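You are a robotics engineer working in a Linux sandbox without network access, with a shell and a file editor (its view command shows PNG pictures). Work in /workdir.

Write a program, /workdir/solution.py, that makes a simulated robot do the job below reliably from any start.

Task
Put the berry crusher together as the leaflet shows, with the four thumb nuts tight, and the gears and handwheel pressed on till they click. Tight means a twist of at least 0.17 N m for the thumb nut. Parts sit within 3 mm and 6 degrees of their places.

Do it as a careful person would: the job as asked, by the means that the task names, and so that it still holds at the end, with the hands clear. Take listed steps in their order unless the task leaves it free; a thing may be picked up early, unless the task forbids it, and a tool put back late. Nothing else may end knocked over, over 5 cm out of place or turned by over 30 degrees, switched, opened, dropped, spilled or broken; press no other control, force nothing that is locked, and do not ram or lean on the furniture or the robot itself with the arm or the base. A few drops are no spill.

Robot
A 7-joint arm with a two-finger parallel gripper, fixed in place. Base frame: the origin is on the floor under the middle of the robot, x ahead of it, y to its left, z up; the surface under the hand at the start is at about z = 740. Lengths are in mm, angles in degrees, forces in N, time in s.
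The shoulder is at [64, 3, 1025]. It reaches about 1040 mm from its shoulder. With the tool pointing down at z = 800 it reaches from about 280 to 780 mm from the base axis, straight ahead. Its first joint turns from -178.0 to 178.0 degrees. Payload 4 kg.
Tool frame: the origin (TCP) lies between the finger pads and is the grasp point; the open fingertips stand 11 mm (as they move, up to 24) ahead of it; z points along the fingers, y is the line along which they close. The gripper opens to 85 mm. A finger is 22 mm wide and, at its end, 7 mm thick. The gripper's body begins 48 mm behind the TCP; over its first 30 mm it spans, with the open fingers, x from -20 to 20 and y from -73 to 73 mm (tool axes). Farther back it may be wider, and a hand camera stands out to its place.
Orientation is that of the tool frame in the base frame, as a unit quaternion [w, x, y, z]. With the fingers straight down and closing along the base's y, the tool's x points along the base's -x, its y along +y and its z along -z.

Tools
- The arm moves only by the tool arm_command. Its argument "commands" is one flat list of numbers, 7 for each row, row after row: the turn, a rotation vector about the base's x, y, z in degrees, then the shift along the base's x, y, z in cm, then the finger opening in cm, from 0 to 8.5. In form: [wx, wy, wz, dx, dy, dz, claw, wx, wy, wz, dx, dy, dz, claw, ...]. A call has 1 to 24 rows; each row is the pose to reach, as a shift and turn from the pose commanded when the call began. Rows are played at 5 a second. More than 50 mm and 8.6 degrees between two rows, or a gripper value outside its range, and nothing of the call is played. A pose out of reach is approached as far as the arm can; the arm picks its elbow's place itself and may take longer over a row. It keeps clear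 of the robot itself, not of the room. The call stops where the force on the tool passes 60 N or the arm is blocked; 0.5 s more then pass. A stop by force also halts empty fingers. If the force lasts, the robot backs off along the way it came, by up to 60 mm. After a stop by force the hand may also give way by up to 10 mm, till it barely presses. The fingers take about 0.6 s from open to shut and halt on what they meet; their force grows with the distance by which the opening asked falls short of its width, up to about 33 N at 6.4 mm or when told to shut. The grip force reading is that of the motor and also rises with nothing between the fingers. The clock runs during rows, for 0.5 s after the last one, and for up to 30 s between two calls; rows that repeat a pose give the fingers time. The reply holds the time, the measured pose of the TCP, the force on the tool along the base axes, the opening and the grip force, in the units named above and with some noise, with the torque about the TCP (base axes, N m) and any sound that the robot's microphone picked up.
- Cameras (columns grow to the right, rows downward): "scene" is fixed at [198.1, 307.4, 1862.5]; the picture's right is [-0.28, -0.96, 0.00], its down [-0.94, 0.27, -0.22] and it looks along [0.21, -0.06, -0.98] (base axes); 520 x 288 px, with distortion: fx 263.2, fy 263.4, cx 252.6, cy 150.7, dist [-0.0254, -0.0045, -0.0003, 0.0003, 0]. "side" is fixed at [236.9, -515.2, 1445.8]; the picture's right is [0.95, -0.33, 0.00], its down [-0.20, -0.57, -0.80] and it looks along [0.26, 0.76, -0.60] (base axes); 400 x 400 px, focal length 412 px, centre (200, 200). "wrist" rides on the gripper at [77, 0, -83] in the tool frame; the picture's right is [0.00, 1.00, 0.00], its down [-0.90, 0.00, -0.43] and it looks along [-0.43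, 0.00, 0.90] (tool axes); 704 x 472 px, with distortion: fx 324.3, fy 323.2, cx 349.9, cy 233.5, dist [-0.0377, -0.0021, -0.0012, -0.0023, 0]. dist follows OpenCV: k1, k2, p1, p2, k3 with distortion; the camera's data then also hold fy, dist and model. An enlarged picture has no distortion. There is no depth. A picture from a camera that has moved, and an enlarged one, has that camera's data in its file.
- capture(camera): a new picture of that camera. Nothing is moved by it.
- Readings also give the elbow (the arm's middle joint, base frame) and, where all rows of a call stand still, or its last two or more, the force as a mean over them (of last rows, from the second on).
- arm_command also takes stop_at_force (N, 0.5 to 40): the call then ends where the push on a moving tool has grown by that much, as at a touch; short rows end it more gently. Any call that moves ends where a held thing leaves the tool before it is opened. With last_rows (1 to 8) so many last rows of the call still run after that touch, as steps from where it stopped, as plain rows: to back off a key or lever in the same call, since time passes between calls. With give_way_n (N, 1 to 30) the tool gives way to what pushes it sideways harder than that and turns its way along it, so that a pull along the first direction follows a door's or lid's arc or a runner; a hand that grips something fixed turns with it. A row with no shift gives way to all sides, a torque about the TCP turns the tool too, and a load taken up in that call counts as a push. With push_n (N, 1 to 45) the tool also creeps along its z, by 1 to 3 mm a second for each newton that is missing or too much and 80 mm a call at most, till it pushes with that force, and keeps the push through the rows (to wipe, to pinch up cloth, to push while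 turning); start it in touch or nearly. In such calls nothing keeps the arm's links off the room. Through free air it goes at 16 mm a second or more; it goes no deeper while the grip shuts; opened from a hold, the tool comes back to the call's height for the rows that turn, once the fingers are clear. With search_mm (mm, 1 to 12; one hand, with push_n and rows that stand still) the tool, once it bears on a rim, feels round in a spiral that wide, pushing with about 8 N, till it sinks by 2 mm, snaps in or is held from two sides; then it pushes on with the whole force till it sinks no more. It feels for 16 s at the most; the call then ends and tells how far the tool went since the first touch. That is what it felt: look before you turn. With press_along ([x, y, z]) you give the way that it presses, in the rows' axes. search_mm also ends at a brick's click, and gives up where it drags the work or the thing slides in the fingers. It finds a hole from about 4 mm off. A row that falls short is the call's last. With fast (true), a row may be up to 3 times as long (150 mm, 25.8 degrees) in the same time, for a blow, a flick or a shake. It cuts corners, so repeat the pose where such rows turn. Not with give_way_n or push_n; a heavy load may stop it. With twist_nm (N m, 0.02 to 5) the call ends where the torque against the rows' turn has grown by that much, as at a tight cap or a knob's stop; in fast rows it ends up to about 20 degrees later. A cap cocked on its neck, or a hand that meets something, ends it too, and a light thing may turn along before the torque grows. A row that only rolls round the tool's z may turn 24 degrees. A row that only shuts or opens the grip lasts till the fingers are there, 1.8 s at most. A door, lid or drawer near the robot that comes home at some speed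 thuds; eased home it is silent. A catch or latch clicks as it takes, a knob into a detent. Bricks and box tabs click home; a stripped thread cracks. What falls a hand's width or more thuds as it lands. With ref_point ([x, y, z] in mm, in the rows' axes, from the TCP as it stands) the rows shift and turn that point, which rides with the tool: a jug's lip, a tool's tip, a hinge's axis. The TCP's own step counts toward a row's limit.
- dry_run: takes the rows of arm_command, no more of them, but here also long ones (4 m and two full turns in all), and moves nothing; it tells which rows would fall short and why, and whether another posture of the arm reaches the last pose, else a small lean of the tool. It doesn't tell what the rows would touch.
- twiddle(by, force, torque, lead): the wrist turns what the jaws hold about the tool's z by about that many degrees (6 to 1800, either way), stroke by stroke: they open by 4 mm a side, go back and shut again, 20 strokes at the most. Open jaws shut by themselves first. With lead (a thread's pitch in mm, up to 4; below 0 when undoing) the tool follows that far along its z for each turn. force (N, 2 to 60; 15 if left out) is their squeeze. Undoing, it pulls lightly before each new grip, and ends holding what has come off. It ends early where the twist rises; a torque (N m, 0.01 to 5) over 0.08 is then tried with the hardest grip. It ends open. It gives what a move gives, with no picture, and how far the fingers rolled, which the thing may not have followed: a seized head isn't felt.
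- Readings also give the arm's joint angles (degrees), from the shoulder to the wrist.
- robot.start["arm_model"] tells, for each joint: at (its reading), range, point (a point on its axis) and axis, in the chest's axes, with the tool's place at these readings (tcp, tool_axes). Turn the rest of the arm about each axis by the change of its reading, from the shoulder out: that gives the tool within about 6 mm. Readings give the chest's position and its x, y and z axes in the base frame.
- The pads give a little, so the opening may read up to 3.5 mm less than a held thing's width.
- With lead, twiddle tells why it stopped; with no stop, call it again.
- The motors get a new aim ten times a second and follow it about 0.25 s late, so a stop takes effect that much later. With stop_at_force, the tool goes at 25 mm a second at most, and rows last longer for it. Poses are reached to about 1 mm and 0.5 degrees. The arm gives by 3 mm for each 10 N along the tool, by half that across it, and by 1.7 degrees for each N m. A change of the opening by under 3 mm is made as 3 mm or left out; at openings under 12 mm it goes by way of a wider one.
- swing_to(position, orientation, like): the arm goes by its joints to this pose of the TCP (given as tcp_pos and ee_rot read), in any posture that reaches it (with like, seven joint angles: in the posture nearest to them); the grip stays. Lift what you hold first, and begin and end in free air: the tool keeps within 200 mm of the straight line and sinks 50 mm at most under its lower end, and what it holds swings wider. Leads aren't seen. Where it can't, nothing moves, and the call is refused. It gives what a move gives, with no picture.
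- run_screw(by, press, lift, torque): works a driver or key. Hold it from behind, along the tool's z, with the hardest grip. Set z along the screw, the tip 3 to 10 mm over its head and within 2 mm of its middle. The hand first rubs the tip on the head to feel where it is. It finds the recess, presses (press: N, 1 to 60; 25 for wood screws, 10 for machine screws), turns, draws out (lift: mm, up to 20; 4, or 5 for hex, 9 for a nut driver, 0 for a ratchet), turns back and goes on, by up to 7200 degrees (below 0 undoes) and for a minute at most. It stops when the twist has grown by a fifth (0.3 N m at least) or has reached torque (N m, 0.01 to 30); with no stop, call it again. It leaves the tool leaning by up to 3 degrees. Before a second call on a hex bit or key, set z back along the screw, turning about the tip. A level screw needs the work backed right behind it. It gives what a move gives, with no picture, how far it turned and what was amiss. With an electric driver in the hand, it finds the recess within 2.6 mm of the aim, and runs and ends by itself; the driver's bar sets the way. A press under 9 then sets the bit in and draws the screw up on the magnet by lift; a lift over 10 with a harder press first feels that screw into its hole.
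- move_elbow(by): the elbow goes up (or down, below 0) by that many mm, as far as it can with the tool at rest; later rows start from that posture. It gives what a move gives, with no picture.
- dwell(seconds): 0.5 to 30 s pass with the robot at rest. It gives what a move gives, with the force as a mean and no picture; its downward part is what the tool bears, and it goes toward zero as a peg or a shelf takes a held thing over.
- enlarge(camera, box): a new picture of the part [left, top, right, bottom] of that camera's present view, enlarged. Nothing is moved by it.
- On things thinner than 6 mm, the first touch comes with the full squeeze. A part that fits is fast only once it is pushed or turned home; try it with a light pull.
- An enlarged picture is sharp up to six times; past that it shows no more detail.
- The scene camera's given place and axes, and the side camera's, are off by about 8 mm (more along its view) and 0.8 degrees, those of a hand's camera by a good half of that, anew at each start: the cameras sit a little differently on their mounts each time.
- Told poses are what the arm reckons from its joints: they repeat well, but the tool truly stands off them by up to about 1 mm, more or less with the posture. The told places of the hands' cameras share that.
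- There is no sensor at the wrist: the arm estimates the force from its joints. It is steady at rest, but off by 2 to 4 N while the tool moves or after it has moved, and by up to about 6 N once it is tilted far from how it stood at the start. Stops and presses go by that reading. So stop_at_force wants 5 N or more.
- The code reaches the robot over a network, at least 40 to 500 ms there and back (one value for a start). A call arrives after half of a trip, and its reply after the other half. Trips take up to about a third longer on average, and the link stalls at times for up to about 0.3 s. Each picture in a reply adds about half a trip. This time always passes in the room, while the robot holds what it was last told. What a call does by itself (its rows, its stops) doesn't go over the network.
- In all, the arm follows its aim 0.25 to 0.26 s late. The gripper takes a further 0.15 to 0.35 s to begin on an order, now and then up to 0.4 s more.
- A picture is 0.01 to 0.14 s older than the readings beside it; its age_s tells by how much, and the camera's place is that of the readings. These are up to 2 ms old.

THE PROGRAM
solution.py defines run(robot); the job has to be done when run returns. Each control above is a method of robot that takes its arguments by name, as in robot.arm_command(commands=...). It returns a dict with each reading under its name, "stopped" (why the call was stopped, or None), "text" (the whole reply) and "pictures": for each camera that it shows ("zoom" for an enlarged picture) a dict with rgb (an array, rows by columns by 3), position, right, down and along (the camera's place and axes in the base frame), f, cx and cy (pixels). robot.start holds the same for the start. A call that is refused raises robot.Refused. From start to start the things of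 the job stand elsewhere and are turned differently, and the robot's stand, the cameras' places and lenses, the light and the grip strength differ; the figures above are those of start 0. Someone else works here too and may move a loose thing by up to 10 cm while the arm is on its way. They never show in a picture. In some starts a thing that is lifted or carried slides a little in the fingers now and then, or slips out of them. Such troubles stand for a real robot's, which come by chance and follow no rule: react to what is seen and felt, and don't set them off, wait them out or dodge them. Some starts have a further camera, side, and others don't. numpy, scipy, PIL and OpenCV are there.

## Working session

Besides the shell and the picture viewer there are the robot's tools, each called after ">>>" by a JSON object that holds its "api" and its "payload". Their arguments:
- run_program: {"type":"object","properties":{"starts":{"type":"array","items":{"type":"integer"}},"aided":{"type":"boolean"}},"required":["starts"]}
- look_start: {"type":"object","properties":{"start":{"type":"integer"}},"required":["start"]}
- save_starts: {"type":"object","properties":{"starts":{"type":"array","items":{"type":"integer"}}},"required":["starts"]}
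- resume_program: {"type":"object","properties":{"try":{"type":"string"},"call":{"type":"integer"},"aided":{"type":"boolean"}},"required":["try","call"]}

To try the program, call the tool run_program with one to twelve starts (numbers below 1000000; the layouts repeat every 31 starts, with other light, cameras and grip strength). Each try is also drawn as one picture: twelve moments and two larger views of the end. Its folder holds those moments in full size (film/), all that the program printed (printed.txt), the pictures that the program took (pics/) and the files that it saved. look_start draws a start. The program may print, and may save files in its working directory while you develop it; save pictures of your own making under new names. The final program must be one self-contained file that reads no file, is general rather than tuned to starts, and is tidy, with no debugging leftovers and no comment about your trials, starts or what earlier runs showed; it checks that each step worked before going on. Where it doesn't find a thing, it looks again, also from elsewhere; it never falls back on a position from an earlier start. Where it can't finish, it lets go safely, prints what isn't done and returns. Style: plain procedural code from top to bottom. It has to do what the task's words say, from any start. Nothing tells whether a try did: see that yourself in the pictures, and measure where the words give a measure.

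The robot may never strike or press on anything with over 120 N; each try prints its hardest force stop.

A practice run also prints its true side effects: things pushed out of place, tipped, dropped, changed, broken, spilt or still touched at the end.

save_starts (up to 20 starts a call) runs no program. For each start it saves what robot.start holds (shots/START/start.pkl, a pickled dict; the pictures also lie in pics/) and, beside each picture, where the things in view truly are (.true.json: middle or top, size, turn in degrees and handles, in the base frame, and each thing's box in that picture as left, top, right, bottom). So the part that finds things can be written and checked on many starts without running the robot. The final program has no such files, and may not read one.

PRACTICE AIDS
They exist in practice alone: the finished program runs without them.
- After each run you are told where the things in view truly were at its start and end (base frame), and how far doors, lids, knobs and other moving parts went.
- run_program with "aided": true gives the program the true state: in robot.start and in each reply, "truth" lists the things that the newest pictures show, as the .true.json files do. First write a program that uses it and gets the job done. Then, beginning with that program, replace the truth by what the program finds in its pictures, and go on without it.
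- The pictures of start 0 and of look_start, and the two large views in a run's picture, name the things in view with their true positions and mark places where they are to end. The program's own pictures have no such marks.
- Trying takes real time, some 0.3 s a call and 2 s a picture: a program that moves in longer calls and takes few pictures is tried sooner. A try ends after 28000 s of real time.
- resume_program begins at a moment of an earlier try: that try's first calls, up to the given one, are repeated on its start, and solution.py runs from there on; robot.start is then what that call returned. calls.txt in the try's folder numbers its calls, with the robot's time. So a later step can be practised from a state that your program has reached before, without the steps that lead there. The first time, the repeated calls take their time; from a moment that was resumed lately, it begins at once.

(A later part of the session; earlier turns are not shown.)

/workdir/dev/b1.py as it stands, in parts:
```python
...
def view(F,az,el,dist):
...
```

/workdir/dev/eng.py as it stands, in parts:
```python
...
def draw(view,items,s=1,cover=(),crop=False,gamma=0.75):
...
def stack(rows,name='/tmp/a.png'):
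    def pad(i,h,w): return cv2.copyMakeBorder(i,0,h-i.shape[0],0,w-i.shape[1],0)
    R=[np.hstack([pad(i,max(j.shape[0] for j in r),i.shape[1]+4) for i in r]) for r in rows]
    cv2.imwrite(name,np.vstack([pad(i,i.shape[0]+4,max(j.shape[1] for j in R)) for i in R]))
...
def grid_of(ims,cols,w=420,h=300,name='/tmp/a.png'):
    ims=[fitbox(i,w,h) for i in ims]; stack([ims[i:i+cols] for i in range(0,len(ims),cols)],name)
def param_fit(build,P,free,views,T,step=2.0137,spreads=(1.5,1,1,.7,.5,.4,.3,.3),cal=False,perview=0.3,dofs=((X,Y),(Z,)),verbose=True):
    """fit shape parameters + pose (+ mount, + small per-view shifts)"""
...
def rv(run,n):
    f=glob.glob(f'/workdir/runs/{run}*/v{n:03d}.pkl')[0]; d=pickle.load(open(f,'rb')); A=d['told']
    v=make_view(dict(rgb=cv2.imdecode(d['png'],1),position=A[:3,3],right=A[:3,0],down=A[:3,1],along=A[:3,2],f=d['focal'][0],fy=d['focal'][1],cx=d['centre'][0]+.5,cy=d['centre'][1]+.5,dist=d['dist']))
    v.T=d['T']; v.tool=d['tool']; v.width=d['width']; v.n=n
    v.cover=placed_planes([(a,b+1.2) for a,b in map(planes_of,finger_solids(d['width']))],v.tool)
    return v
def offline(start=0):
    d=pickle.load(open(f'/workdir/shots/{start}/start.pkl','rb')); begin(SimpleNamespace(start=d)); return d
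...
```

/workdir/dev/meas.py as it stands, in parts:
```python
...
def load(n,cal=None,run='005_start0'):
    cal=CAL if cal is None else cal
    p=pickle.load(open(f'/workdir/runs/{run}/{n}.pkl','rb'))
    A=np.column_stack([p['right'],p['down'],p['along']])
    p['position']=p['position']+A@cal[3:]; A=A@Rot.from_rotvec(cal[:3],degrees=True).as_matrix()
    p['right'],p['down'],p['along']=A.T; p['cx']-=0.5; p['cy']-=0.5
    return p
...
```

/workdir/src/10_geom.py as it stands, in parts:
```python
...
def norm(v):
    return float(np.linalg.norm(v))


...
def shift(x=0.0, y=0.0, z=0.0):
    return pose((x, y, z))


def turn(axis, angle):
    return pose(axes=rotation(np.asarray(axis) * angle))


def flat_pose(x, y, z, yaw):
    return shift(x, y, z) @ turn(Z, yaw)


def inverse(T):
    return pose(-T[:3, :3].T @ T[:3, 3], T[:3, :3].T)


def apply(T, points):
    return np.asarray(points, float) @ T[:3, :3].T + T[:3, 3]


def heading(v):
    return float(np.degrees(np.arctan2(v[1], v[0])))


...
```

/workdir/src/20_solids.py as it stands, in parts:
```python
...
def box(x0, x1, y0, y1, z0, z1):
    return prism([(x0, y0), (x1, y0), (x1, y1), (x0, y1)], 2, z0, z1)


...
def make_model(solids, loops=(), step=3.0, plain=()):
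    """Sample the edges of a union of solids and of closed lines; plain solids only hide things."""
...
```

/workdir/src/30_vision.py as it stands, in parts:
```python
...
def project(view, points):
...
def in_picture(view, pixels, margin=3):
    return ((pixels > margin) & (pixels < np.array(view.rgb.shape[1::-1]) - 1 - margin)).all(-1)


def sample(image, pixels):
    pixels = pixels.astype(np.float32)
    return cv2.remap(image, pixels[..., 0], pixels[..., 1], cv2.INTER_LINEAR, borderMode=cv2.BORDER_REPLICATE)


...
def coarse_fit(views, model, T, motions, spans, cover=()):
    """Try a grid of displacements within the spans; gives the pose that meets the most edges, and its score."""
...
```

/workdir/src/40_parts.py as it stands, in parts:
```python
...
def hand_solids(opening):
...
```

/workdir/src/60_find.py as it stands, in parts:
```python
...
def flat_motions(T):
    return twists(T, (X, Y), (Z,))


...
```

```bash
cd /workdir; cat src/60_find.py; cat dev/build.sh dev/debug.py dev/t_survey.py dev/eng.py dev/mont.py; ls runs dev
```

```text
# ---------------------------------------------------------------- looking

def wrist_view(picture):
    view = make_view(picture)
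    view.T = view.told @ S.mount_error
    view.tool = S.tool
    view.cover = placed_planes([(n, d + 1.2) for n, d in map(planes_of, finger_solids(S.width))], S.tool)
    return view


def look():
    return wrist_view(S.robot.capture(camera='wrist')['pictures']['wrist'])


def look_closely(view, points, margin=12):
    """An enlarged picture of the part of the present view that holds these points."""
    pixels = project(view, points)
    size = np.array(view.rgb.shape[1::-1])
    half = np.maximum((np.ptp(pixels, axis=0) / 2 + margin) / size, 1 / 10).max() * size
    if half[0] > 0.4 * size[0]:
        return view
    middle = np.clip((pixels.min(0) + pixels.max(0)) / 2, half, size - half)
    edges = [int(e) for e in (*(middle - half), *(middle + half))]
    return wrist_view(S.robot.enlarge(camera='wrist', box=edges)['pictures']['zoom'])


def viewpoint(target, distance, roll, lean=(0, 0)):
    """A tool pose from which the camera sees the target beside the fingers."""
    sight = rotation(Y * -13) @ Z * distance + S.mount[:3, 3]
    T = hand_pose(target, roll, lean)
    for _ in range(6):
        T = hand_pose(target - T[:3, :3] @ sight, roll, lean)
    return T


def colour_mask(rgb, colour):
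    """Pixels of a plain colour, in a picture whose bench has been made to look beige."""
    r, g, b = np.moveaxis(rgb.astype(np.float32) + 4, -1, 0)
    if colour == 'green':
        return (g > 1.22 * r) & (g > 1.08 * b) & (g > 16)
    if colour == 'red':
        return (r > 1.7 * g) & (g < 1.45 * b) & (r > 45)
    if colour == 'blue':
        return (b > 1.35 * r) & (b > 1.1 * g) & (b > 35)
    if colour == 'bronze':
        return (r > 1.2 * g) & (r < 2.2 * g) & (g > 1.55 * b) & (r > 40)
    return (np.maximum(np.maximum(r, g), b) < 95) & (r < 1.3 * b) & (g < 1.2 * r) & (b < 1.2 * r)


def green_patch(view):
    """The middle of the largest green patch that could be the frame, or None."""
    mask = cv2.morphologyEx(colour_mask(cv2.blur(view.rgb, (3, 3)), 'green').astype(np.uint8), cv2.MORPH_CLOSE, np.ones((5, 5)))
    best = (3000, None)
    for contour in cv2.findContours(mask, cv2.RETR_EXTERNAL, cv2.CHAIN_APPROX_SIMPLE)[0]:
        outline = on_level(view, contour, S.bench + 30)[:, :2].astype(np.float32)
        middle, sides, _ = cv2.minAreaRect(outline)
        area = cv2.contourArea(outline)
        if area > best[0] and max(sides) < 400 and 250 < norm(middle - S.shoulder[:2]) < 900:
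            best = (area, np.array([*middle, S.bench + 50]))
    return best[1]


def flat_motions(T):
    return twists(T, (X, Y), (Z,))


def frame_in(view):
    """The frame's pose, but for half a turn, from one view; None if it is not there."""
    middle = green_patch(view)
    if middle is None:
        return None
    model = S.kinds['frame'].model
    guesses = [flat_pose(*middle[:2], S.bench, yaw) for yaw in range(0, 180, 10)]
    T = max((coarse_fit([view], model, G, flat_motions(G), (28, 28, 5)) for G in guesses), key=lambda fit: fit[1])[0]
    T = coarse_fit([view], model, T, twists(T, (X, Y, Z), (Z,)), (4, 4, 8, 2))[0]
    T, met = fine_fit([view], model, T, twists(T, (X, Y, Z), (Z,)), spreads=(3, 2, 1.5, 1, 0.7))
    return T if met > 0.45 else None


def sweep_poses():
    return [hand_pose(S.shoulder * (1, 1, 0) + 480 * direction(bearing) + (S.bench + 380) * Z, 90)
            for bearing in (30, 60, 90, 120, 0, -30, -60, -90)]


def find_frame():
    """Take up a posture with the elbow up over the green frame and find its pose roughly."""
    pictures = S.robot.start['pictures']
    patches = [green_patch(make_view(pictures[name])) for name in ('scene', 'wrist', 'side') if name in pictures]
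    hints = [within_reach(viewpoint(p, 350, 90)) for p in patches if p is not None]
    for T in hints + sweep_poses():
        try:
            if abs(wrap(S.joints[2])) > 30 or S.joints[1] < 0:
                swing(T)
            travel(T, S.bench + 300)
        except S.robot.Refused:
            continue
        patch = green_patch(look())
        if patch is not None:
            travel(within_reach(viewpoint(patch, 320, 90)), S.bench + 250)
            frame = frame_in(look())
            if frame is not None:
                return frame
    raise Trouble('the frame was not found')


def adjust_camera(views, frame):
    """Solve for the camera's true place on the hand, and for the frame, from views all round the frame."""
    model = S.kinds['frame'].model
    located = []
    for view in views:
        motions = twists(raised(frame, 60), (X, Y, Z), (Z,))
        T = coarse_fit([view], model, frame, motions[:3], (14, 14, 14))[0]
        T = coarse_fit([view], model, T, motions, (3, 3, 4, 2))[0]
        T, met = fine_fit([view], model, T, twists(raised(T, 60), (X, Y, Z), (X, Y, Z)), spreads=(2, 1.5, 1, .7, .5, .4))
        if met > 0.5:
            located.append((view.told, inverse(view.T) @ T))
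    if len(located) < 4:
        raise Trouble('the frame was not seen from enough sides')
    corners = np.array([(x, y, z) for x in (-70, 70) for y in (-70, 70) for z in (0, 100)], float)

    def misfit(x):
        error, F = pose(x[:3], rotation(x[3:6])), flat_pose(*x[6:])
        gaps = [(apply(told @ error @ seen, corners) - apply(F, corners)).ravel() for told, seen in located]
        return np.concatenate(gaps + [x[:3] / 5, x[3:6], [(x[8] - S.bench) / 2]])

    x = least_squares(misfit, np.r_[np.zeros(6), frame[:3, 3], heading(frame[:3, 0])], loss='soft_l1', f_scale=0.5).x
    if np.median(abs(misfit(x))) > 0.8:
        raise Trouble('the views of the frame disagree')
    return pose(x[:3], rotation(x[3:6])), flat_pose(*x[6:])


def lettering(views, frame):
    """How white the base plate is where its word FRONT should be."""
    points = apply(frame, [(x, y, 5) for x in np.arange(-18, 18, 0.7) for y in np.arange(-83, -76, 0.7)])
    solids = placed_planes(S.kinds['frame'].model.planes, frame)
    shares = []
    for view in views:
        pixels = project(view, points)
        seen = in_picture(view, pixels) & ~hidden(solids + view.cover, points + 0.3 * Z, view.T[:3, 3])
        if seen.sum() > 150:
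            shares.append(np.ptp(np.percentile(sample(view.tone, pixels[seen][None])[0, :, 0], (10, 90))))
    return np.median(shares) if shares else 0.0


def calibrate():
    frame = find_frame()
    middle = frame[:3, 3] + 55 * Z
    views = []
    for distance, roll, lean in ((300, 150, (22, 0)), (235, 90, (5, 0)), (290, 90, (12, -25)), (260, 0, (12, 0)),
                                 (290, -90, (12, 25)), (235, -90, (5, 0)), (270, -150, (8, 0))):
        poses = (viewpoint(middle, distance, roll, (lean[0] + more, lean[1])) for more in (0, 8, 16, 24))
        T = next((T for T in poses if strain(T) < np.inf), None)
        if T is not None:
            travel(T, S.bench + 180)
            views.append(look())
    S.mount_error, frame = adjust_camera(views, frame)
    for view in views:
        view.T = view.told @ S.mount_error
    S.frame = max((frame, frame @ turn(Z, 180)), key=lambda F: lettering(views, F))
    S.bench = S.frame[2, 3]
    S.mount = S.mount @ S.mount_error


def survey_views():
    """Overlapping pictures of the bench, swept round the shoulder on both sides of the frame."""
    middle = heading(S.frame[:3, 3] - S.shoulder)
    views = []
    for offset in range(-72, 73, 16):
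        target = S.shoulder * (1, 1, 0) + 570 * direction(middle + offset) + S.bench * Z
        travel(within_reach(viewpoint(target, 450, 90)), S.bench + 300)
        views.append(look())
    return views


def begin(robot):
    S.robot = robot
    take_readings(robot.start)
    read_arm(robot.start)
    S.aim, S.opening = S.tool, 85.0
    S.bench = 740.0
    S.kinds = make_kinds()
    S.mount = inverse(S.tool) @ make_view(robot.start['pictures']['wrist']).told
    S.mount_error = np.eye(4)


#!/bin/bash
# build.sh main.py : dev build with the debug layer ; build.sh final
cd /workdir
if [ "$1" = final ]; then cat src/*.py > solution.py; else cat src/[0-8]*.py dev/debug.py "$@" > solution.py; fi
python3 -m py_compile solution.py

# ---- debugging layer (practice only)
import pickle, time as _time
_LOG = open('log.txt', 'w')
def log(*a):
    print(*[np.round(x, 2).tolist() if isinstance(x, np.ndarray) else round(x, 2) if isinstance(x, float) else x for x in a], file=_LOG, flush=True)
_N = [0]
def keep_view(v):
    _N[0] += 1; v.n = _N[0]
    d = {k: getattr(v, k) for k in ('told', 'T', 'focal', 'centre', 'dist', 'tool')}
    d['width'] = S.width; d['png'] = cv2.imencode('.png', v.rgb)[1]
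    pickle.dump(d, open(f'v{v.n:03d}.pkl', 'wb'))
    return v
_wrist_view = wrist_view
def wrist_view(p):
    v = keep_view(_wrist_view(p)); log('   view', v.n); return v
def run(robot):
    begin(robot)
    t=_time.time()
    calibrate()
    log('frame',S.frame[:3,3],heading(S.frame[:3,0]),'mount',S.mount_error[:3,3],rotation_vector(S.mount_error),S.joints,_time.time()-t)
    V=survey_views()
    log('survey',[v.n for v in V],S.joints,_time.time()-t)
    pickle.dump(dict(frame=S.frame,mount=S.mount,mount_error=S.mount_error,survey=[v.n for v in V]),open('state.pkl','wb'))
import glob,pickle,sys,json,time
for _f in sorted(glob.glob('/workdir/src/[0-8]*.py')): exec(compile(open(_f).read(),_f,'exec'))
np.set_printoptions(precision=2,suppress=True,linewidth=170)
CAL0=np.array([-0.45,0.03,-0.22,1.75,-0.08,-3.0])
def calT(c): return pose(c[3:],rotation(c[:3]))
def loadv(n,cal=None,run='005_start0'):
    p=pickle.load(open(f'/workdir/runs/{run}/{n}.pkl','rb')); v=make_view(p); v.name=n
    v.T=v.told@calT(CAL0 if cal is None else cal); v.tool=pose(p['tcp'],p['R'])
    v.cover=placed_planes([planes_of(s) for s in mirrored([box(-13,13,41,75,-70,13)],1)],v.tool)
    return v
def draw(view,items,s=1,cover=(),crop=False,gamma=0.75):
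    im=(255*(view.rgb[:,:,::-1]/255.)**gamma).astype(np.uint8)
    im=cv2.resize(im,None,fx=s,fy=s,interpolation=cv2.INTER_CUBIC); allp=[]
    for m,T in items:
        e=visible_edges(view,m,T,cover)
        for p,a in zip(e.pixels,e.along):
            p=(p+0.5)*s-0.5; allp.append(p)
            cv2.line(im,tuple(np.rint((p-a*1.5)*16).astype(int).tolist()),tuple(np.rint((p+a*1.5)*16).astype(int).tolist()),(255,0,255),1,cv2.LINE_AA,4)
    if crop and allp:
        a=np.maximum(np.min(allp,0)-20,0).astype(int); b=(np.max(allp,0)+20).astype(int); im=im[a[1]:b[1],a[0]:b[0]]
    return np.ascontiguousarray(im)
def stack(rows,name='/tmp/a.png'):
    def pad(i,h,w): return cv2.copyMakeBorder(i,0,h-i.shape[0],0,w-i.shape[1],0)
    R=[np.hstack([pad(i,max(j.shape[0] for j in r),i.shape[1]+4) for i in r]) for r in rows]
    cv2.imwrite(name,np.vstack([pad(i,i.shape[0]+4,max(j.shape[1] for j in R)) for i in R]))
def fitbox(im,w,h):
    s=min(w/im.shape[1],h/im.shape[0]); return cv2.resize(im,None,fx=s,fy=s,interpolation=cv2.INTER_AREA if s<1 else cv2.INTER_CUBIC)
def grid_of(ims,cols,w=420,h=300,name='/tmp/a.png'):
    ims=[fitbox(i,w,h) for i in ims]; stack([ims[i:i+cols] for i in range(0,len(ims),cols)],name)
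def param_fit(build,P,free,views,T,step=2.0137,spreads=(1.5,1,1,.7,.5,.4,.3,.3),cal=False,perview=0.3,dofs=((X,Y),(Z,)),verbose=True):
    """fit shape parameters + pose (+ mount, + small per-view shifts)"""
    P=dict(P); base={id(v):v.T.copy() for v in views}; off=np.zeros((len(views),6)); c=np.zeros(6)
    for sp in spreads:
        m=make_model(*build(**P),step=step); D=[]
        for k in free:
            m2=make_model(*build(**{**P,k:P[k]+1e-4}),step=step)
            if len(m2.points)!=len(m.points): m2=make_model(*build(**{**P,k:P[k]-1e-4}),step=step); D.append((m.points-m2.points)/1e-4)
            else: D.append((m2.points-m.points)/1e-4)
        mo=twists(T,*dofs); n0=len(free); n1=n0+len(mo); n2=n1+6; N=n2+6*len(views); H=np.zeros((N,N)); g=np.zeros(N); mets=[]
        for i,v in enumerate(views):
            e=visible_edges(v,m,T)
            if len(e.index)<3: continue
            wd=np.maximum(sp*e.scale,0.9); o,w=nearest_edges(edge_profiles(v,e,int(2.5*wd.max())+2),wd)
            mets.append(((w>0)&(abs(o)<1.3*wd)).mean())
            w=np.sqrt(w)/(1+(o/wd)**2)/np.maximum(0.25*e.scale,0.7)
            J=np.zeros((len(o),N))
            for k in range(n0): J[:,k]=((project(v,e.points+0.05*D[k][e.index]@T[:3,:3].T)-e.pixels)*e.normals).sum(1)/0.05
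            J[:,n0:n1]=edge_rates(v,e,mo); cm=twists(v.T,(X,Y,Z),(X,Y,Z))[[3,4,5,0,1,2]]; Jc=-edge_rates(v,e,cm)
            if cal: J[:,n1:n2]=Jc
            J[:,n2+6*i:n2+6*i+6]=Jc
            J*=w[:,None]; H+=J.T@J; g+=J.T@(o*w)
        pri=np.tile(1/(perview*np.array([.15,.15,.15,1,1,1]))**2,len(views))*4
        H[np.diag_indices(N)]+=np.r_[np.full(n2,0.05),pri]; g[n2:]-=pri*off.ravel()
        d=np.linalg.solve(H,g)
        for k,n in enumerate(free): P[n]+=float(np.clip(d[k],-sp*1.5,sp*1.5))
        T=displaced(T,mo,d[n0:n1]); c+=d[n1:n2]; off+=d[n2:].reshape(-1,6)
        for i,v in enumerate(views): v.T=base[id(v)]@calT(c)@calT(off[i])
    if verbose:
        print({k:round(P[k],2) for k in free}); print('pose',T[:3,3],round(heading(T[:3,0]),2),'met',np.array(mets),'cal',c,'off sd',off.std(0))
    return P,T,make_model(*build(**P),step=step),off
def rv(run,n):
    f=glob.glob(f'/workdir/runs/{run}*/v{n:03d}.pkl')[0]; d=pickle.load(open(f,'rb')); A=d['told']
    v=make_view(dict(rgb=cv2.imdecode(d['png'],1),position=A[:3,3],right=A[:3,0],down=A[:3,1],along=A[:3,2],f=d['focal'][0],fy=d['focal'][1],cx=d['centre'][0]+.5,cy=d['centre'][1]+.5,dist=d['dist']))
    v.T=d['T']; v.tool=d['tool']; v.width=d['width']; v.n=n
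    v.cover=placed_planes([(a,b+1.2) for a,b in map(planes_of,finger_solids(d['width']))],v.tool)
    return v
def offline(start=0):
    d=pickle.load(open(f'/workdir/shots/{start}/start.pkl','rb')); begin(SimpleNamespace(start=d)); return d
def log(*a): print(*a)
import sys,cv2,numpy as np
# mont.py cols cellw files...
cols=int(sys.argv[1]); w=int(sys.argv[2]); ims=[]
for f in sys.argv[3:]:
    i=cv2.imread(f)
    if i is None: continue
    h=int(w*472/704); s=min(w/i.shape[1],h/i.shape[0]); i=cv2.resize(i,(int(i.shape[1]*s),int(i.shape[0]*s)),interpolation=cv2.INTER_AREA)
    c=np.zeros((h,w,3),np.uint8); c[:i.shape[0],:i.shape[1]]=(255*(i/255.)**0.8).astype(np.uint8)
    cv2.putText(c,f.split('/')[-1][:-4],(3,14),0,0.5,(0,255,255),1); ims.append(c)
while len(ims)%cols: ims.append(ims[0]*0)
cv2.imwrite('/tmp/a.png',np.vstack([np.hstack(ims[i:i+cols]) for i in range(0,len(ims),cols)]))
dev:
b1.py
ba0.py
base0.py
build.sh
debug.py
eng.py
kin0.py
m_frame.py
m_frame2.py
m_gear.py
m_grip.py
m_parts.py
m_parts2.py
m_parts3.py
m_tip.py
meas.py
mont.py
t_survey.py

runs:
002_start0
003_start0
004_start0
005_start0
006_start0
007_start0
007_start1
007_start10
007_start12
007_start2
007_start3
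007_start4
007_start5
007_start6
007_start7
007_start8
007_start9
```

View /workdir/start0/pics/000_scene.png

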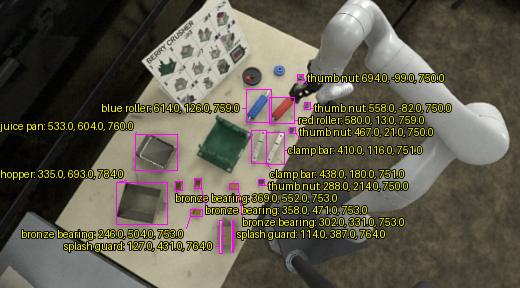

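```bash
cd /workdir; cat > dev/d1.py <<'EOF'
exec(open('dev/eng.py').read())
offline(0)
V=[rv('007_start3',n) for n in range(10,20)]
grid_of([np.ascontiguousarray(v.rgb[:,:,::-1]) for v in V[1:10]],3,520,350)
EOF
python3 dev/d1.py; python3 - <<'EOF'
import json
d=json.load(open('/workdir/shots/3/pics/000_scene.true.json'))
print(json.dumps(d)[:2500])
EOF
```

```text
{"time_s": 0.0, "things": [{"name": "juice pan", "centre": [403.0, 633.0, 760.0], "size": [106.0, 140.0, 40.0], "yaw": 54.0, "tilt": 0, "foot_top_z": [740.0, 780.0], "box": [167, 68, 214, 108]}, {"name": "bronze bearing", "centre": [378.0, 269.0, 753.0], "size": [21.0, 36.0, 26.0], "yaw": -109.0, "tilt": 0, "foot_top_z": [740.0, 766.0], "box": [264, 149, 277, 161]}, {"name": "bronze bearing", "centre": [380.0, 509.0, 753.0], "size": [21.0, 36.0, 26.0], "yaw": 4.0, "tilt": 0, "foot_top_z": [740.0, 766.0], "box": [209, 108, 222, 120]}, {"name": "bronze bearing", "centre": [259.0, 381.0, 753.0], "size": [21.0, 36.0, 26.0], "yaw": 40.0, "tilt": 0, "foot_top_z": [740.0, 766.0], "box": [217, 159, 228, 167]}, {"name": "bronze bearing", "centre": [362.0, 148.0, 753.0], "size": [21.0, 36.0, 26.0], "yaw": 35.0, "tilt": 0, "foot_top_z": [740.0, 766.0], "box": [290, 176, 303, 183]}, {"name": "splash guard", "centre": [86.0, 453.0, 764.0], "size": [122.0, 6.0, 40.0], "yaw": -58.0, "tilt": 0, "foot_top_z": [744.0, 784.0], "box": [154, 188, 192, 194]}, {"name": "clamp bar", "centre": [270.0, 244.0, 751.0], "size": [20.0, 144.0, 22.0], "yaw": 47.0, "tilt": 0, "foot_top_z": [740.0, 762.0], "box": [235, 177, 279, 191]}, {"name": "splash guard", "centre": [125.0, 477.0, 764.0], "size": [122.0, 6.0, 40.0], "yaw": -58.0, "tilt": 0, "foot_top_z": [744.0, 784.0], "box": [155, 174, 194, 180]}, {"name": "clamp bar", "centre": [527.0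, 485.0, 751.0], "size": [20.0, 144.0, 22.0], "yaw": -145.0, "tilt": 0, "foot_top_z": [740.0, 762.0], "box": [225, 83, 266, 91]}, {"name": "red roller", "centre": [545.0, 45.0, 759.0], "size": [39.0, 39.0, 202.0], "yaw": 50.0, "tilt": 90, "foot_top_z": [740.0, 779.0], "box": [322, 147, 370, 164]}, {"name": "blue roller", "centre": [587.0, 127.0, 759.0], "size": [39.0, 39.0, 182.0], "yaw": 38.0, "tilt": 90, "foot_top_z": [740.0, 779.0], "box": [312, 126, 359, 137]}, {"name": "hopper", "centre": [160.0, 668.0, 784.0], "size": [156.0, 132.0, 88.0], "yaw": 107.0, "tilt": 0, "foot_top_z": [740.0, 828.0], "box": [103, 105, 162, 158]}, {"name": "thumb nut", "centre": [705.0, 189.0, 750.0], "size": [25.0, 25.0, 19.0], "yaw": 39.0, "tilt": 0, "foot_top_z": [740.0, 759.0], "box": [338, 92, 346, 101]}, {"name": "thumb nut", "centre": [621.0, 322.0, 750.0], "size": [25.0, 25.0, 19.0], "yaw": 2.0, "tilt": 0, "foot_top_z": [740.0, 759.0], "box": [295, 89, 302, 96]}, {"name": "thumb nut", "centre": [396.0, 192.0, 750.0], "size": [25.0, 25.0, 19.0], "yaw": -32.0, "tilt
```

View /tmp/a.png

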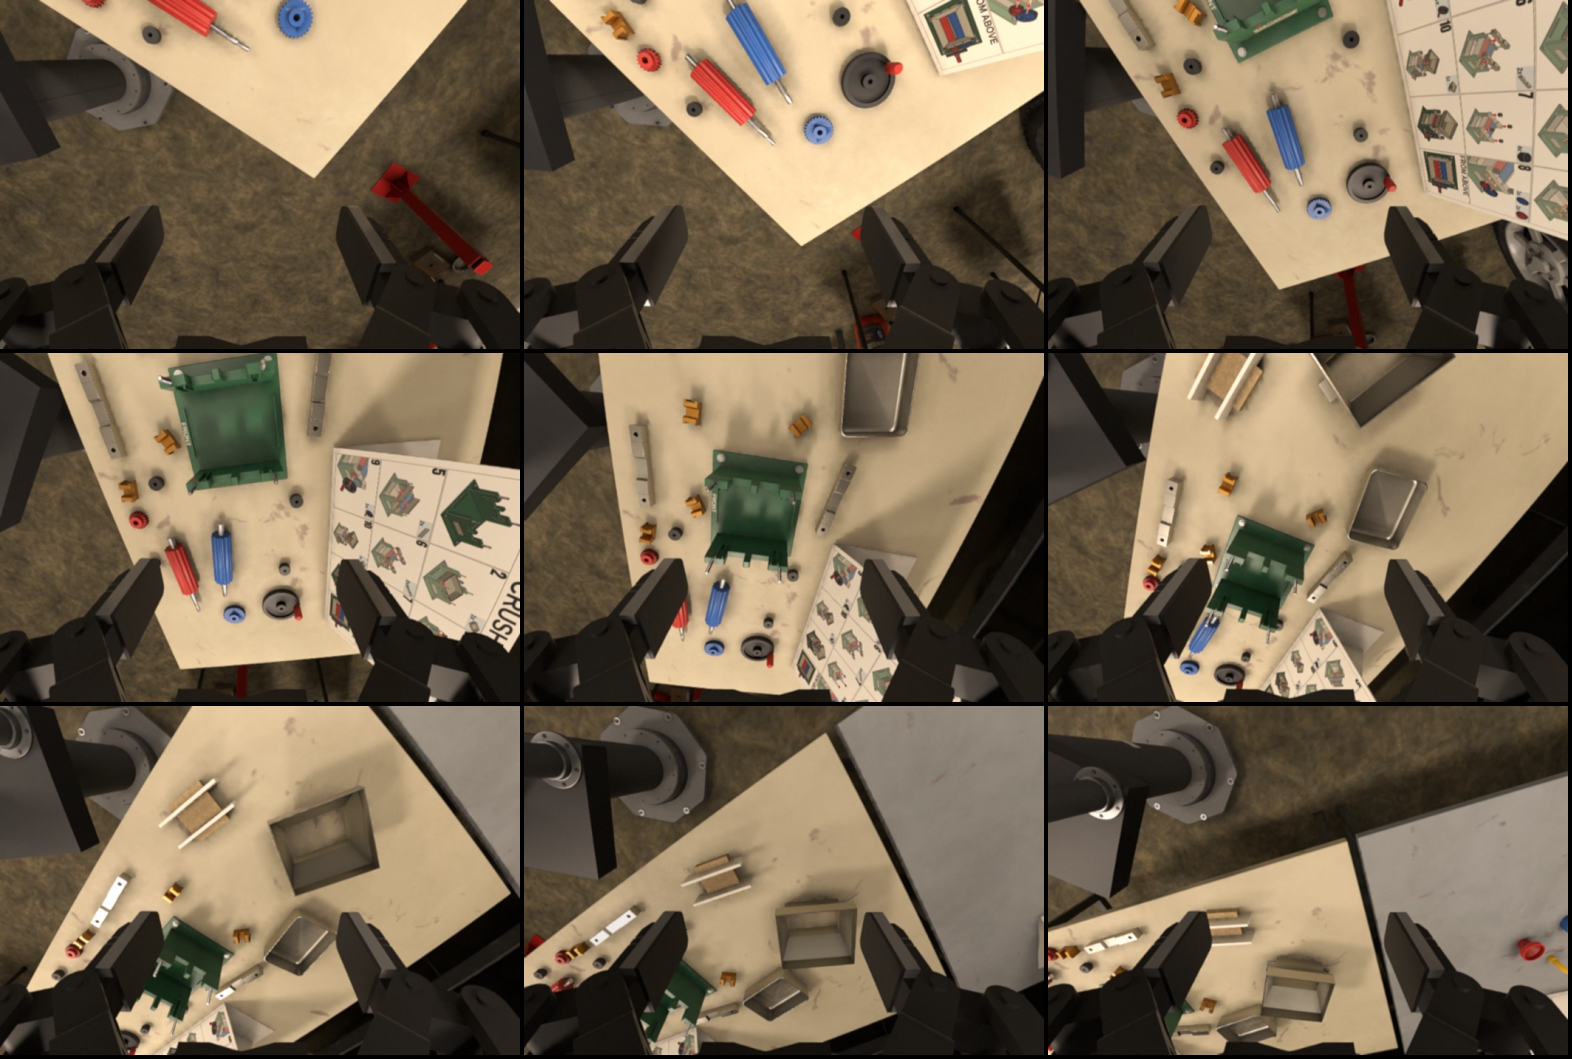

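```bash
cd /workdir; cat > dev/d2.py <<'EOF'
exec(open('dev/eng.py').read())
offline(0)
def hand_mask(view):
    m=np.ones(view.rgb.shape[:2],np.uint8)
    for s in hand_solids(view.width)[:8]:
        p=project(view,apply(view.tool,s.reshape(-1,3)))
        p=p[p[:,0]>-9000]
        if len(p)>2: cv2.fillConvexPoly(m,cv2.convexHull(p.astype(np.int32)),0)
    return cv2.erode(m,np.ones((9,9)))
ims=[]
for k in [0,1,2,3,4,5,6,7,8,9,10,12]:
    st=pickle.load(open(f'runs/007_start{k}/state.pkl','rb')); F=st['frame']
    V=[rv(f'007_start{k}/',n) for n in st['survey']]
    g=np.stack(np.meshgrid(np.arange(-640,640,2.),np.arange(400,-330,-2.),[12.]),-1)[:,:,0]
    P=apply(F,g); tot=0;W=1e-6
    for v in V:
        px=project(v,P); d=P-v.T[:3,3]
        w=(in_picture(v,px)*sample(hand_mask(v),px)*(abs(d[...,2])/np.linalg.norm(d,axis=2))**20)[...,None]
        tot=tot+w*sample(v.tone,px); W=W+w
    im=(tot/W).astype(np.uint8); print(k,heading(F[:3,0]),np.median(im[100:300,200:440].reshape(-1,3),0),V[4].grain)
    ims.append(np.ascontiguousarray(im[:,:,::-1]))
grid_of(ims,3,560,320)
EOF
sed -i "s#f'/workdir/runs/{run}\*/v{n:03d}.pkl'#(f'/workdir/runs/{run}v{n:03d}.pkl' if run.endswith('/') else f'/workdir/runs/{run}*/v{n:03d}.pkl')#" dev/eng.py; time python3 dev/d2.py
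```

```text
0 -45.08604196184518 [159. 144. 113.] 0.79656982421875
1 -44.92514445849986 [148. 135. 106.] 0.5554563999176025
2 -44.97990658072455 [145. 132. 106.] 0.5833282470703125
3 -45.16149877794571 [181. 156. 122.] 0.6515955924987793
4 -44.97099738127433 [141. 137. 115.] 0.9782333374023438
5 -45.11521477072584 [134. 120.  93.] 0.9055166244506836
6 -89.73965803930788 [133. 131. 109.] 0.7758083343505859
7 -89.75923396184245 [133. 124. 102.] 0.8510932922363281
8 -45.20980858456758 [148. 143. 120.] 0.8203773498535156
9 -45.01280248317841 [165. 153. 125.] 0.9587879180908203
10 -44.65038219376953 [143. 133. 107.] 0.9007272720336914
12 -45.14269203751733 [142. 129. 101.] 0.9934768676757812
real	0m5.067s
user	0m5.301s
sys	0m0.180s
```

View /tmp/a.png

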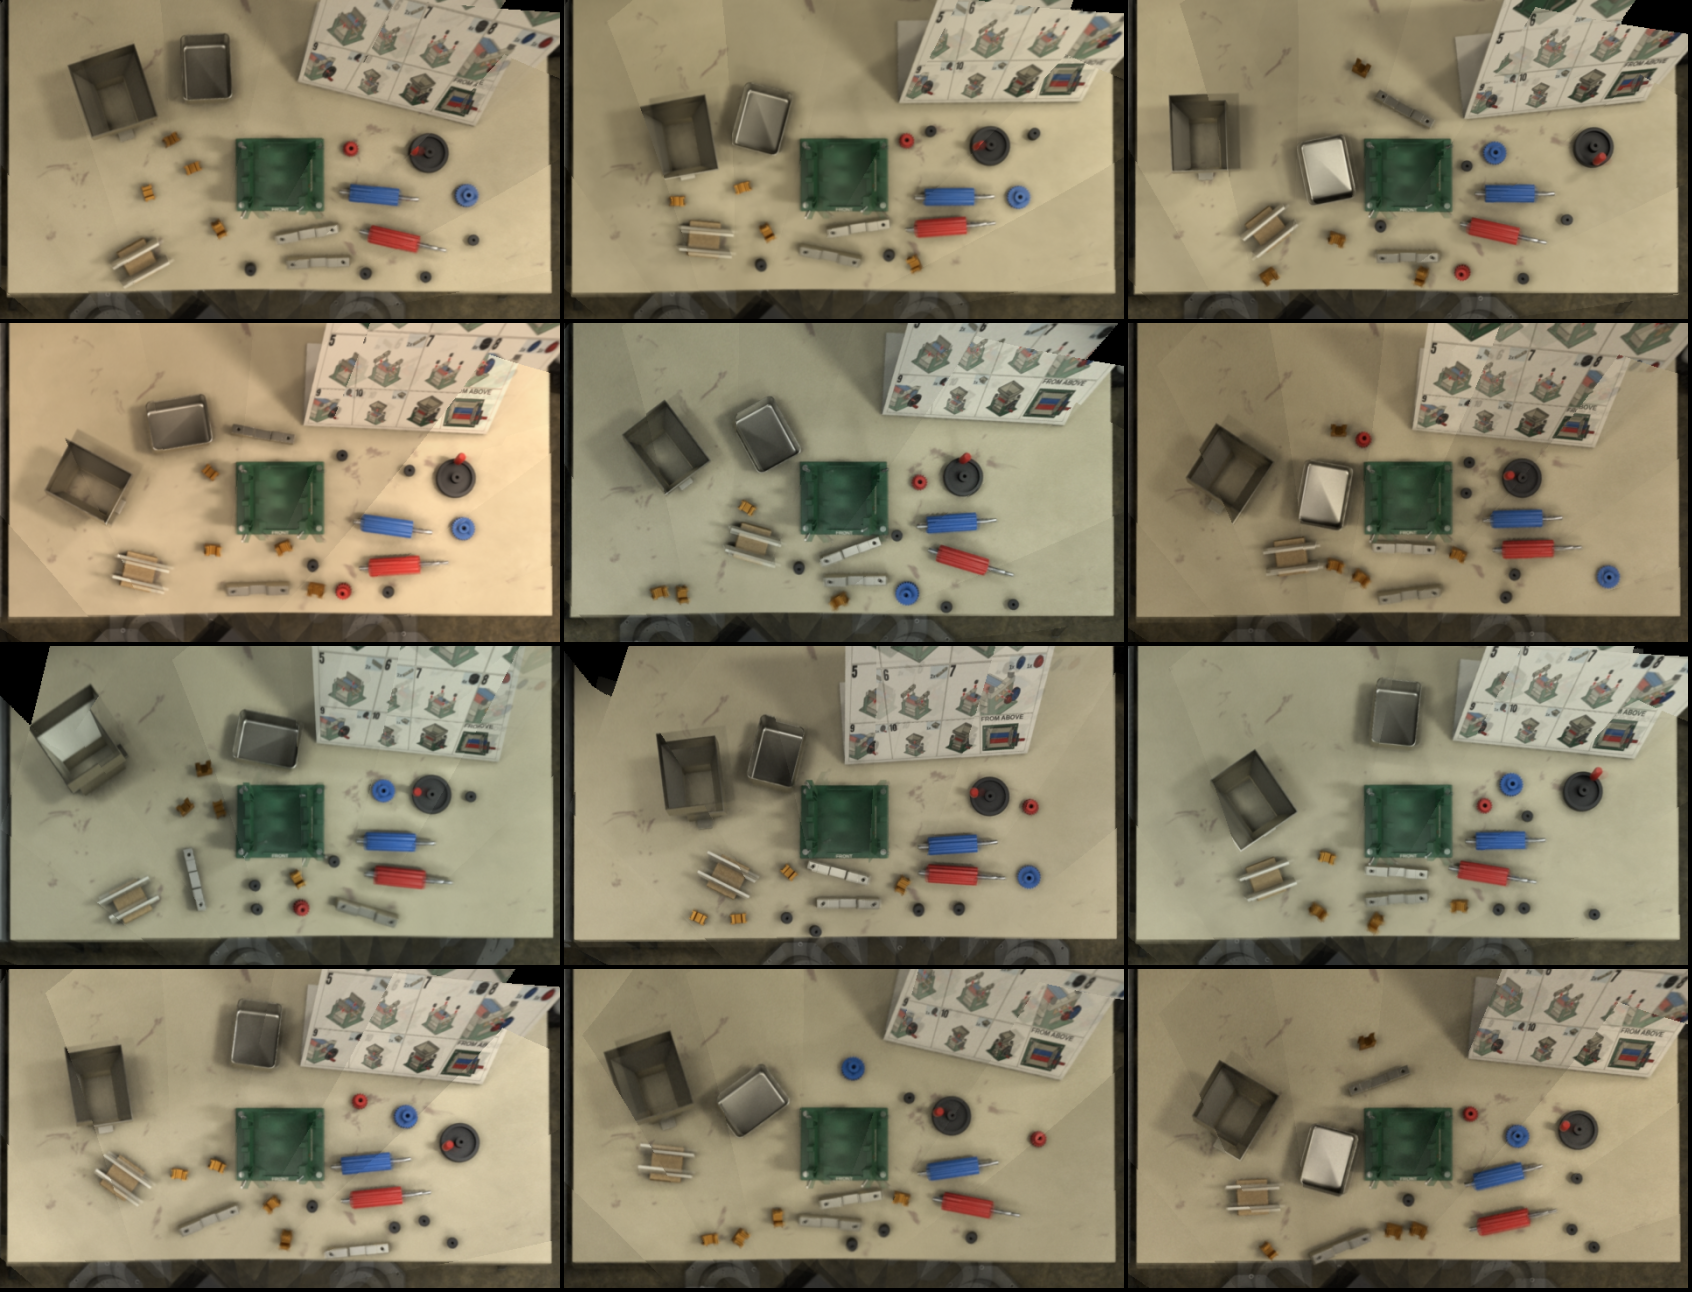

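```bash
cd /workdir; ls runs/004_start0/pics | head -50; ls runs/003_start0/pics | head -30; python3 dev/mont.py 3 520 shots/0/pics/000_side.png shots/6/pics/000_s*.png shots/3/pics/000_s*.png shots/7/pics/000_wrist.png; ls shots/*/pics/*side.png
```

```text
000_scene.json
000_scene.png
000_side.json
000_side.png
000_wrist.json
000_wrist.png
002_wrist.json
002_wrist.png
003_zoom.json
003_zoom.png
004_zoom.json
004_zoom.png
005_zoom.json
005_zoom.png
006_zoom.json
006_zoom.png
007_zoom.json
007_zoom.png
008_zoom.json
008_zoom.png
009_zoom.json
009_zoom.png
010_zoom.json
010_zoom.png
011_zoom.json
011_zoom.png
012_zoom.json
012_zoom.png
013_zoom.json
013_zoom.png
014_zoom.json
014_zoom.png
016_wrist.json
016_wrist.png
017_zoom.json
017_zoom.png
020_wrist.json
020_wrist.png
021_zoom.json
021_zoom.png
023_wrist.json
023_wrist.png
024_zoom.json
024_zoom.png
026_wrist.json
026_wrist.png
027_zoom.json
027_zoom.png
030_wrist.json
030_wrist.png
000_scene.json
000_scene.png
000_side.json
000_side.png
000_wrist.json
000_wrist.png
002_wrist.json
002_wrist.png
004_zoom.json
004_zoom.png
006_zoom.json
006_zoom.png
009_zoom.json
009_zoom.png
011_zoom.json
011_zoom.png
013_zoom.json
013_zoom.png
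015_zoom.json
015_zoom.png
017_zoom.json
017_zoom.png
020_zoom.json
020_zoom.png
022_zoom.json
022_zoom.png
024_zoom.json
024_zoom.png
026_zoom.json
026_zoom.png
shots/0/pics/000_side.png
shots/1/pics/000_side.png
shots/10/pics/000_side.png
shots/11/pics/000_side.png
shots/12/pics/000_side.png
shots/13/pics/000_side.png
shots/14/pics/000_side.png
shots/15/pics/000_side.png
shots/2/pics/000_side.png
shots/3/pics/000_side.png
shots/4/pics/000_side.png
shots/5/pics/000_side.png
shots/6/pics/000_side.png
shots/7/pics/000_side.png
shots/8/pics/000_side.png
shots/9/pics/000_side.png
```

View /tmp/a.png

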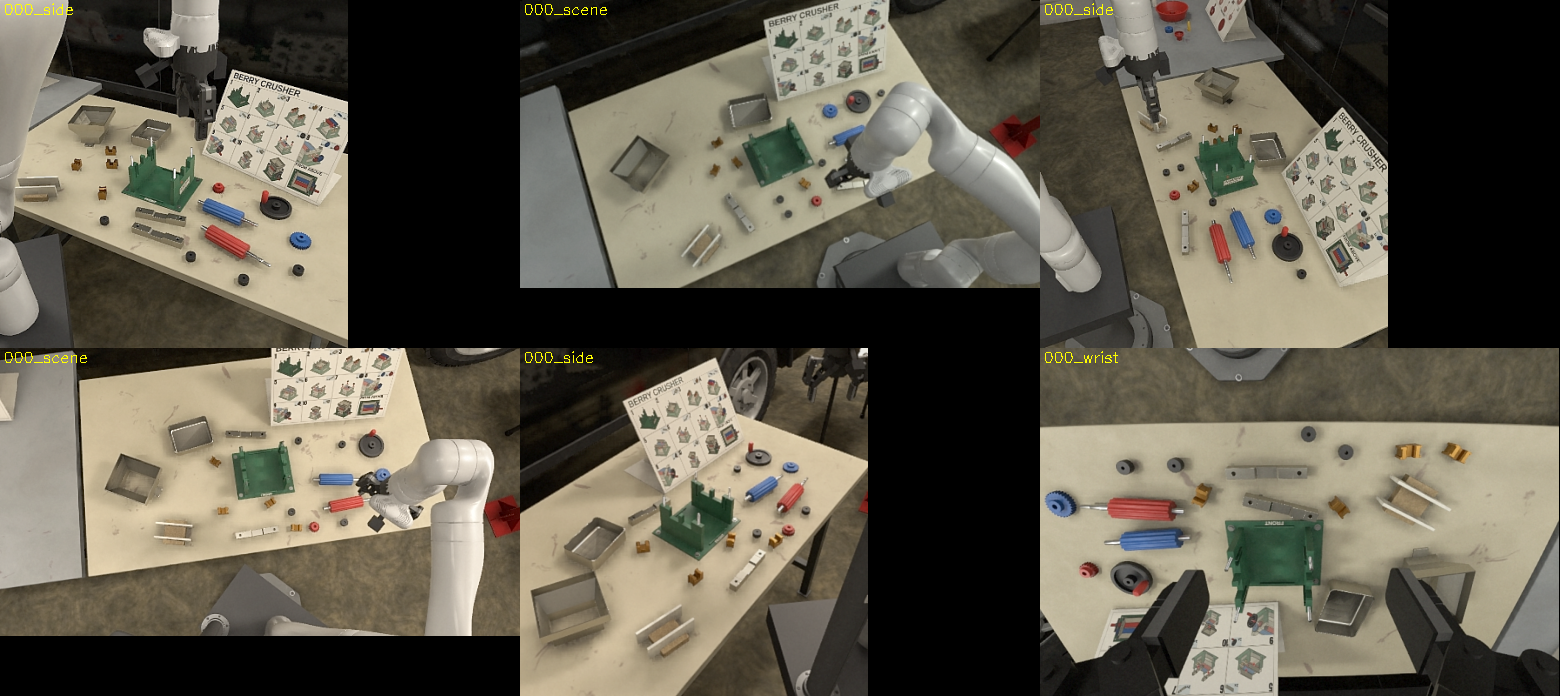

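```bash
cd /workdir; cat > dev/m_leaf.py <<'EOF'
exec(open('dev/eng.py').read())
offline(0)
k=3
st=pickle.load(open(f'runs/007_start{k}/state.pkl','rb')); F=st['frame']
V=[rv(f'007_start{k}/',n) for n in list(range(3,10))+list(range(12,18))]
def build(w,L,lean,z0):
    B=apply(shift(0,0,z0)@turn(X,-lean),box(-w,w,0,1,0,L))
    return [B],[]
best=[]
for lean in (20,25,30,35,40,45):
    m=make_model(*build(210,297,lean,2),step=6)
    T=F@flat_pose(265,150,0,-1)
    T,s=coarse_fit(V,m,T,flat_motions(T),(30,30,4)); T,s=coarse_fit(V,m,T,flat_motions(T),(5,5,1)); print(lean,s,apply(inverse(F),T[:3,3])); best.append((s,lean,T))
s,lean,T=max(best,key=lambda b:b[0])
P,T,m,off=param_fit(build,dict(w=210,L=297,lean=lean,z0=2),['w','L','lean'],V,T,step=6.013,spreads=(8,6,5,4,3,2,2,1.5,1,1))
grid_of([draw(v,[(m,T)]) for v in [V[0],V[3],V[6],V[8],V[9],V[10]]],3,520,350)
EOF
python3 dev/m_leaf.py
```

```text
20 0.5258811687011143 [259.43 160.11   0.  ]
25 0.5973458877671263 [263.82 164.31   0.  ]
30 0.6503412374029282 [264.5  160.03   0.  ]
35 0.6122857397747341 [268.04 159.28   0.  ]
40 0.5595574485427007 [271.61 159.11   0.  ]
45 0.5114229352695145 [272.97 157.75   0.  ]
{'w': 210.19, 'L': 309.63, 'lean': 33.19}
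pose [755.29 276.29 739.72] -47.92 met [0.88 0.53 0.35 0.51 0.49 0.08 0.82 0.88 0.77 0.85 0.69 0.84] cal [0. 0. 0. 0. 0. 0.] off sd [0.03 0.03 0.02 0.14 0.21 0.09]
```

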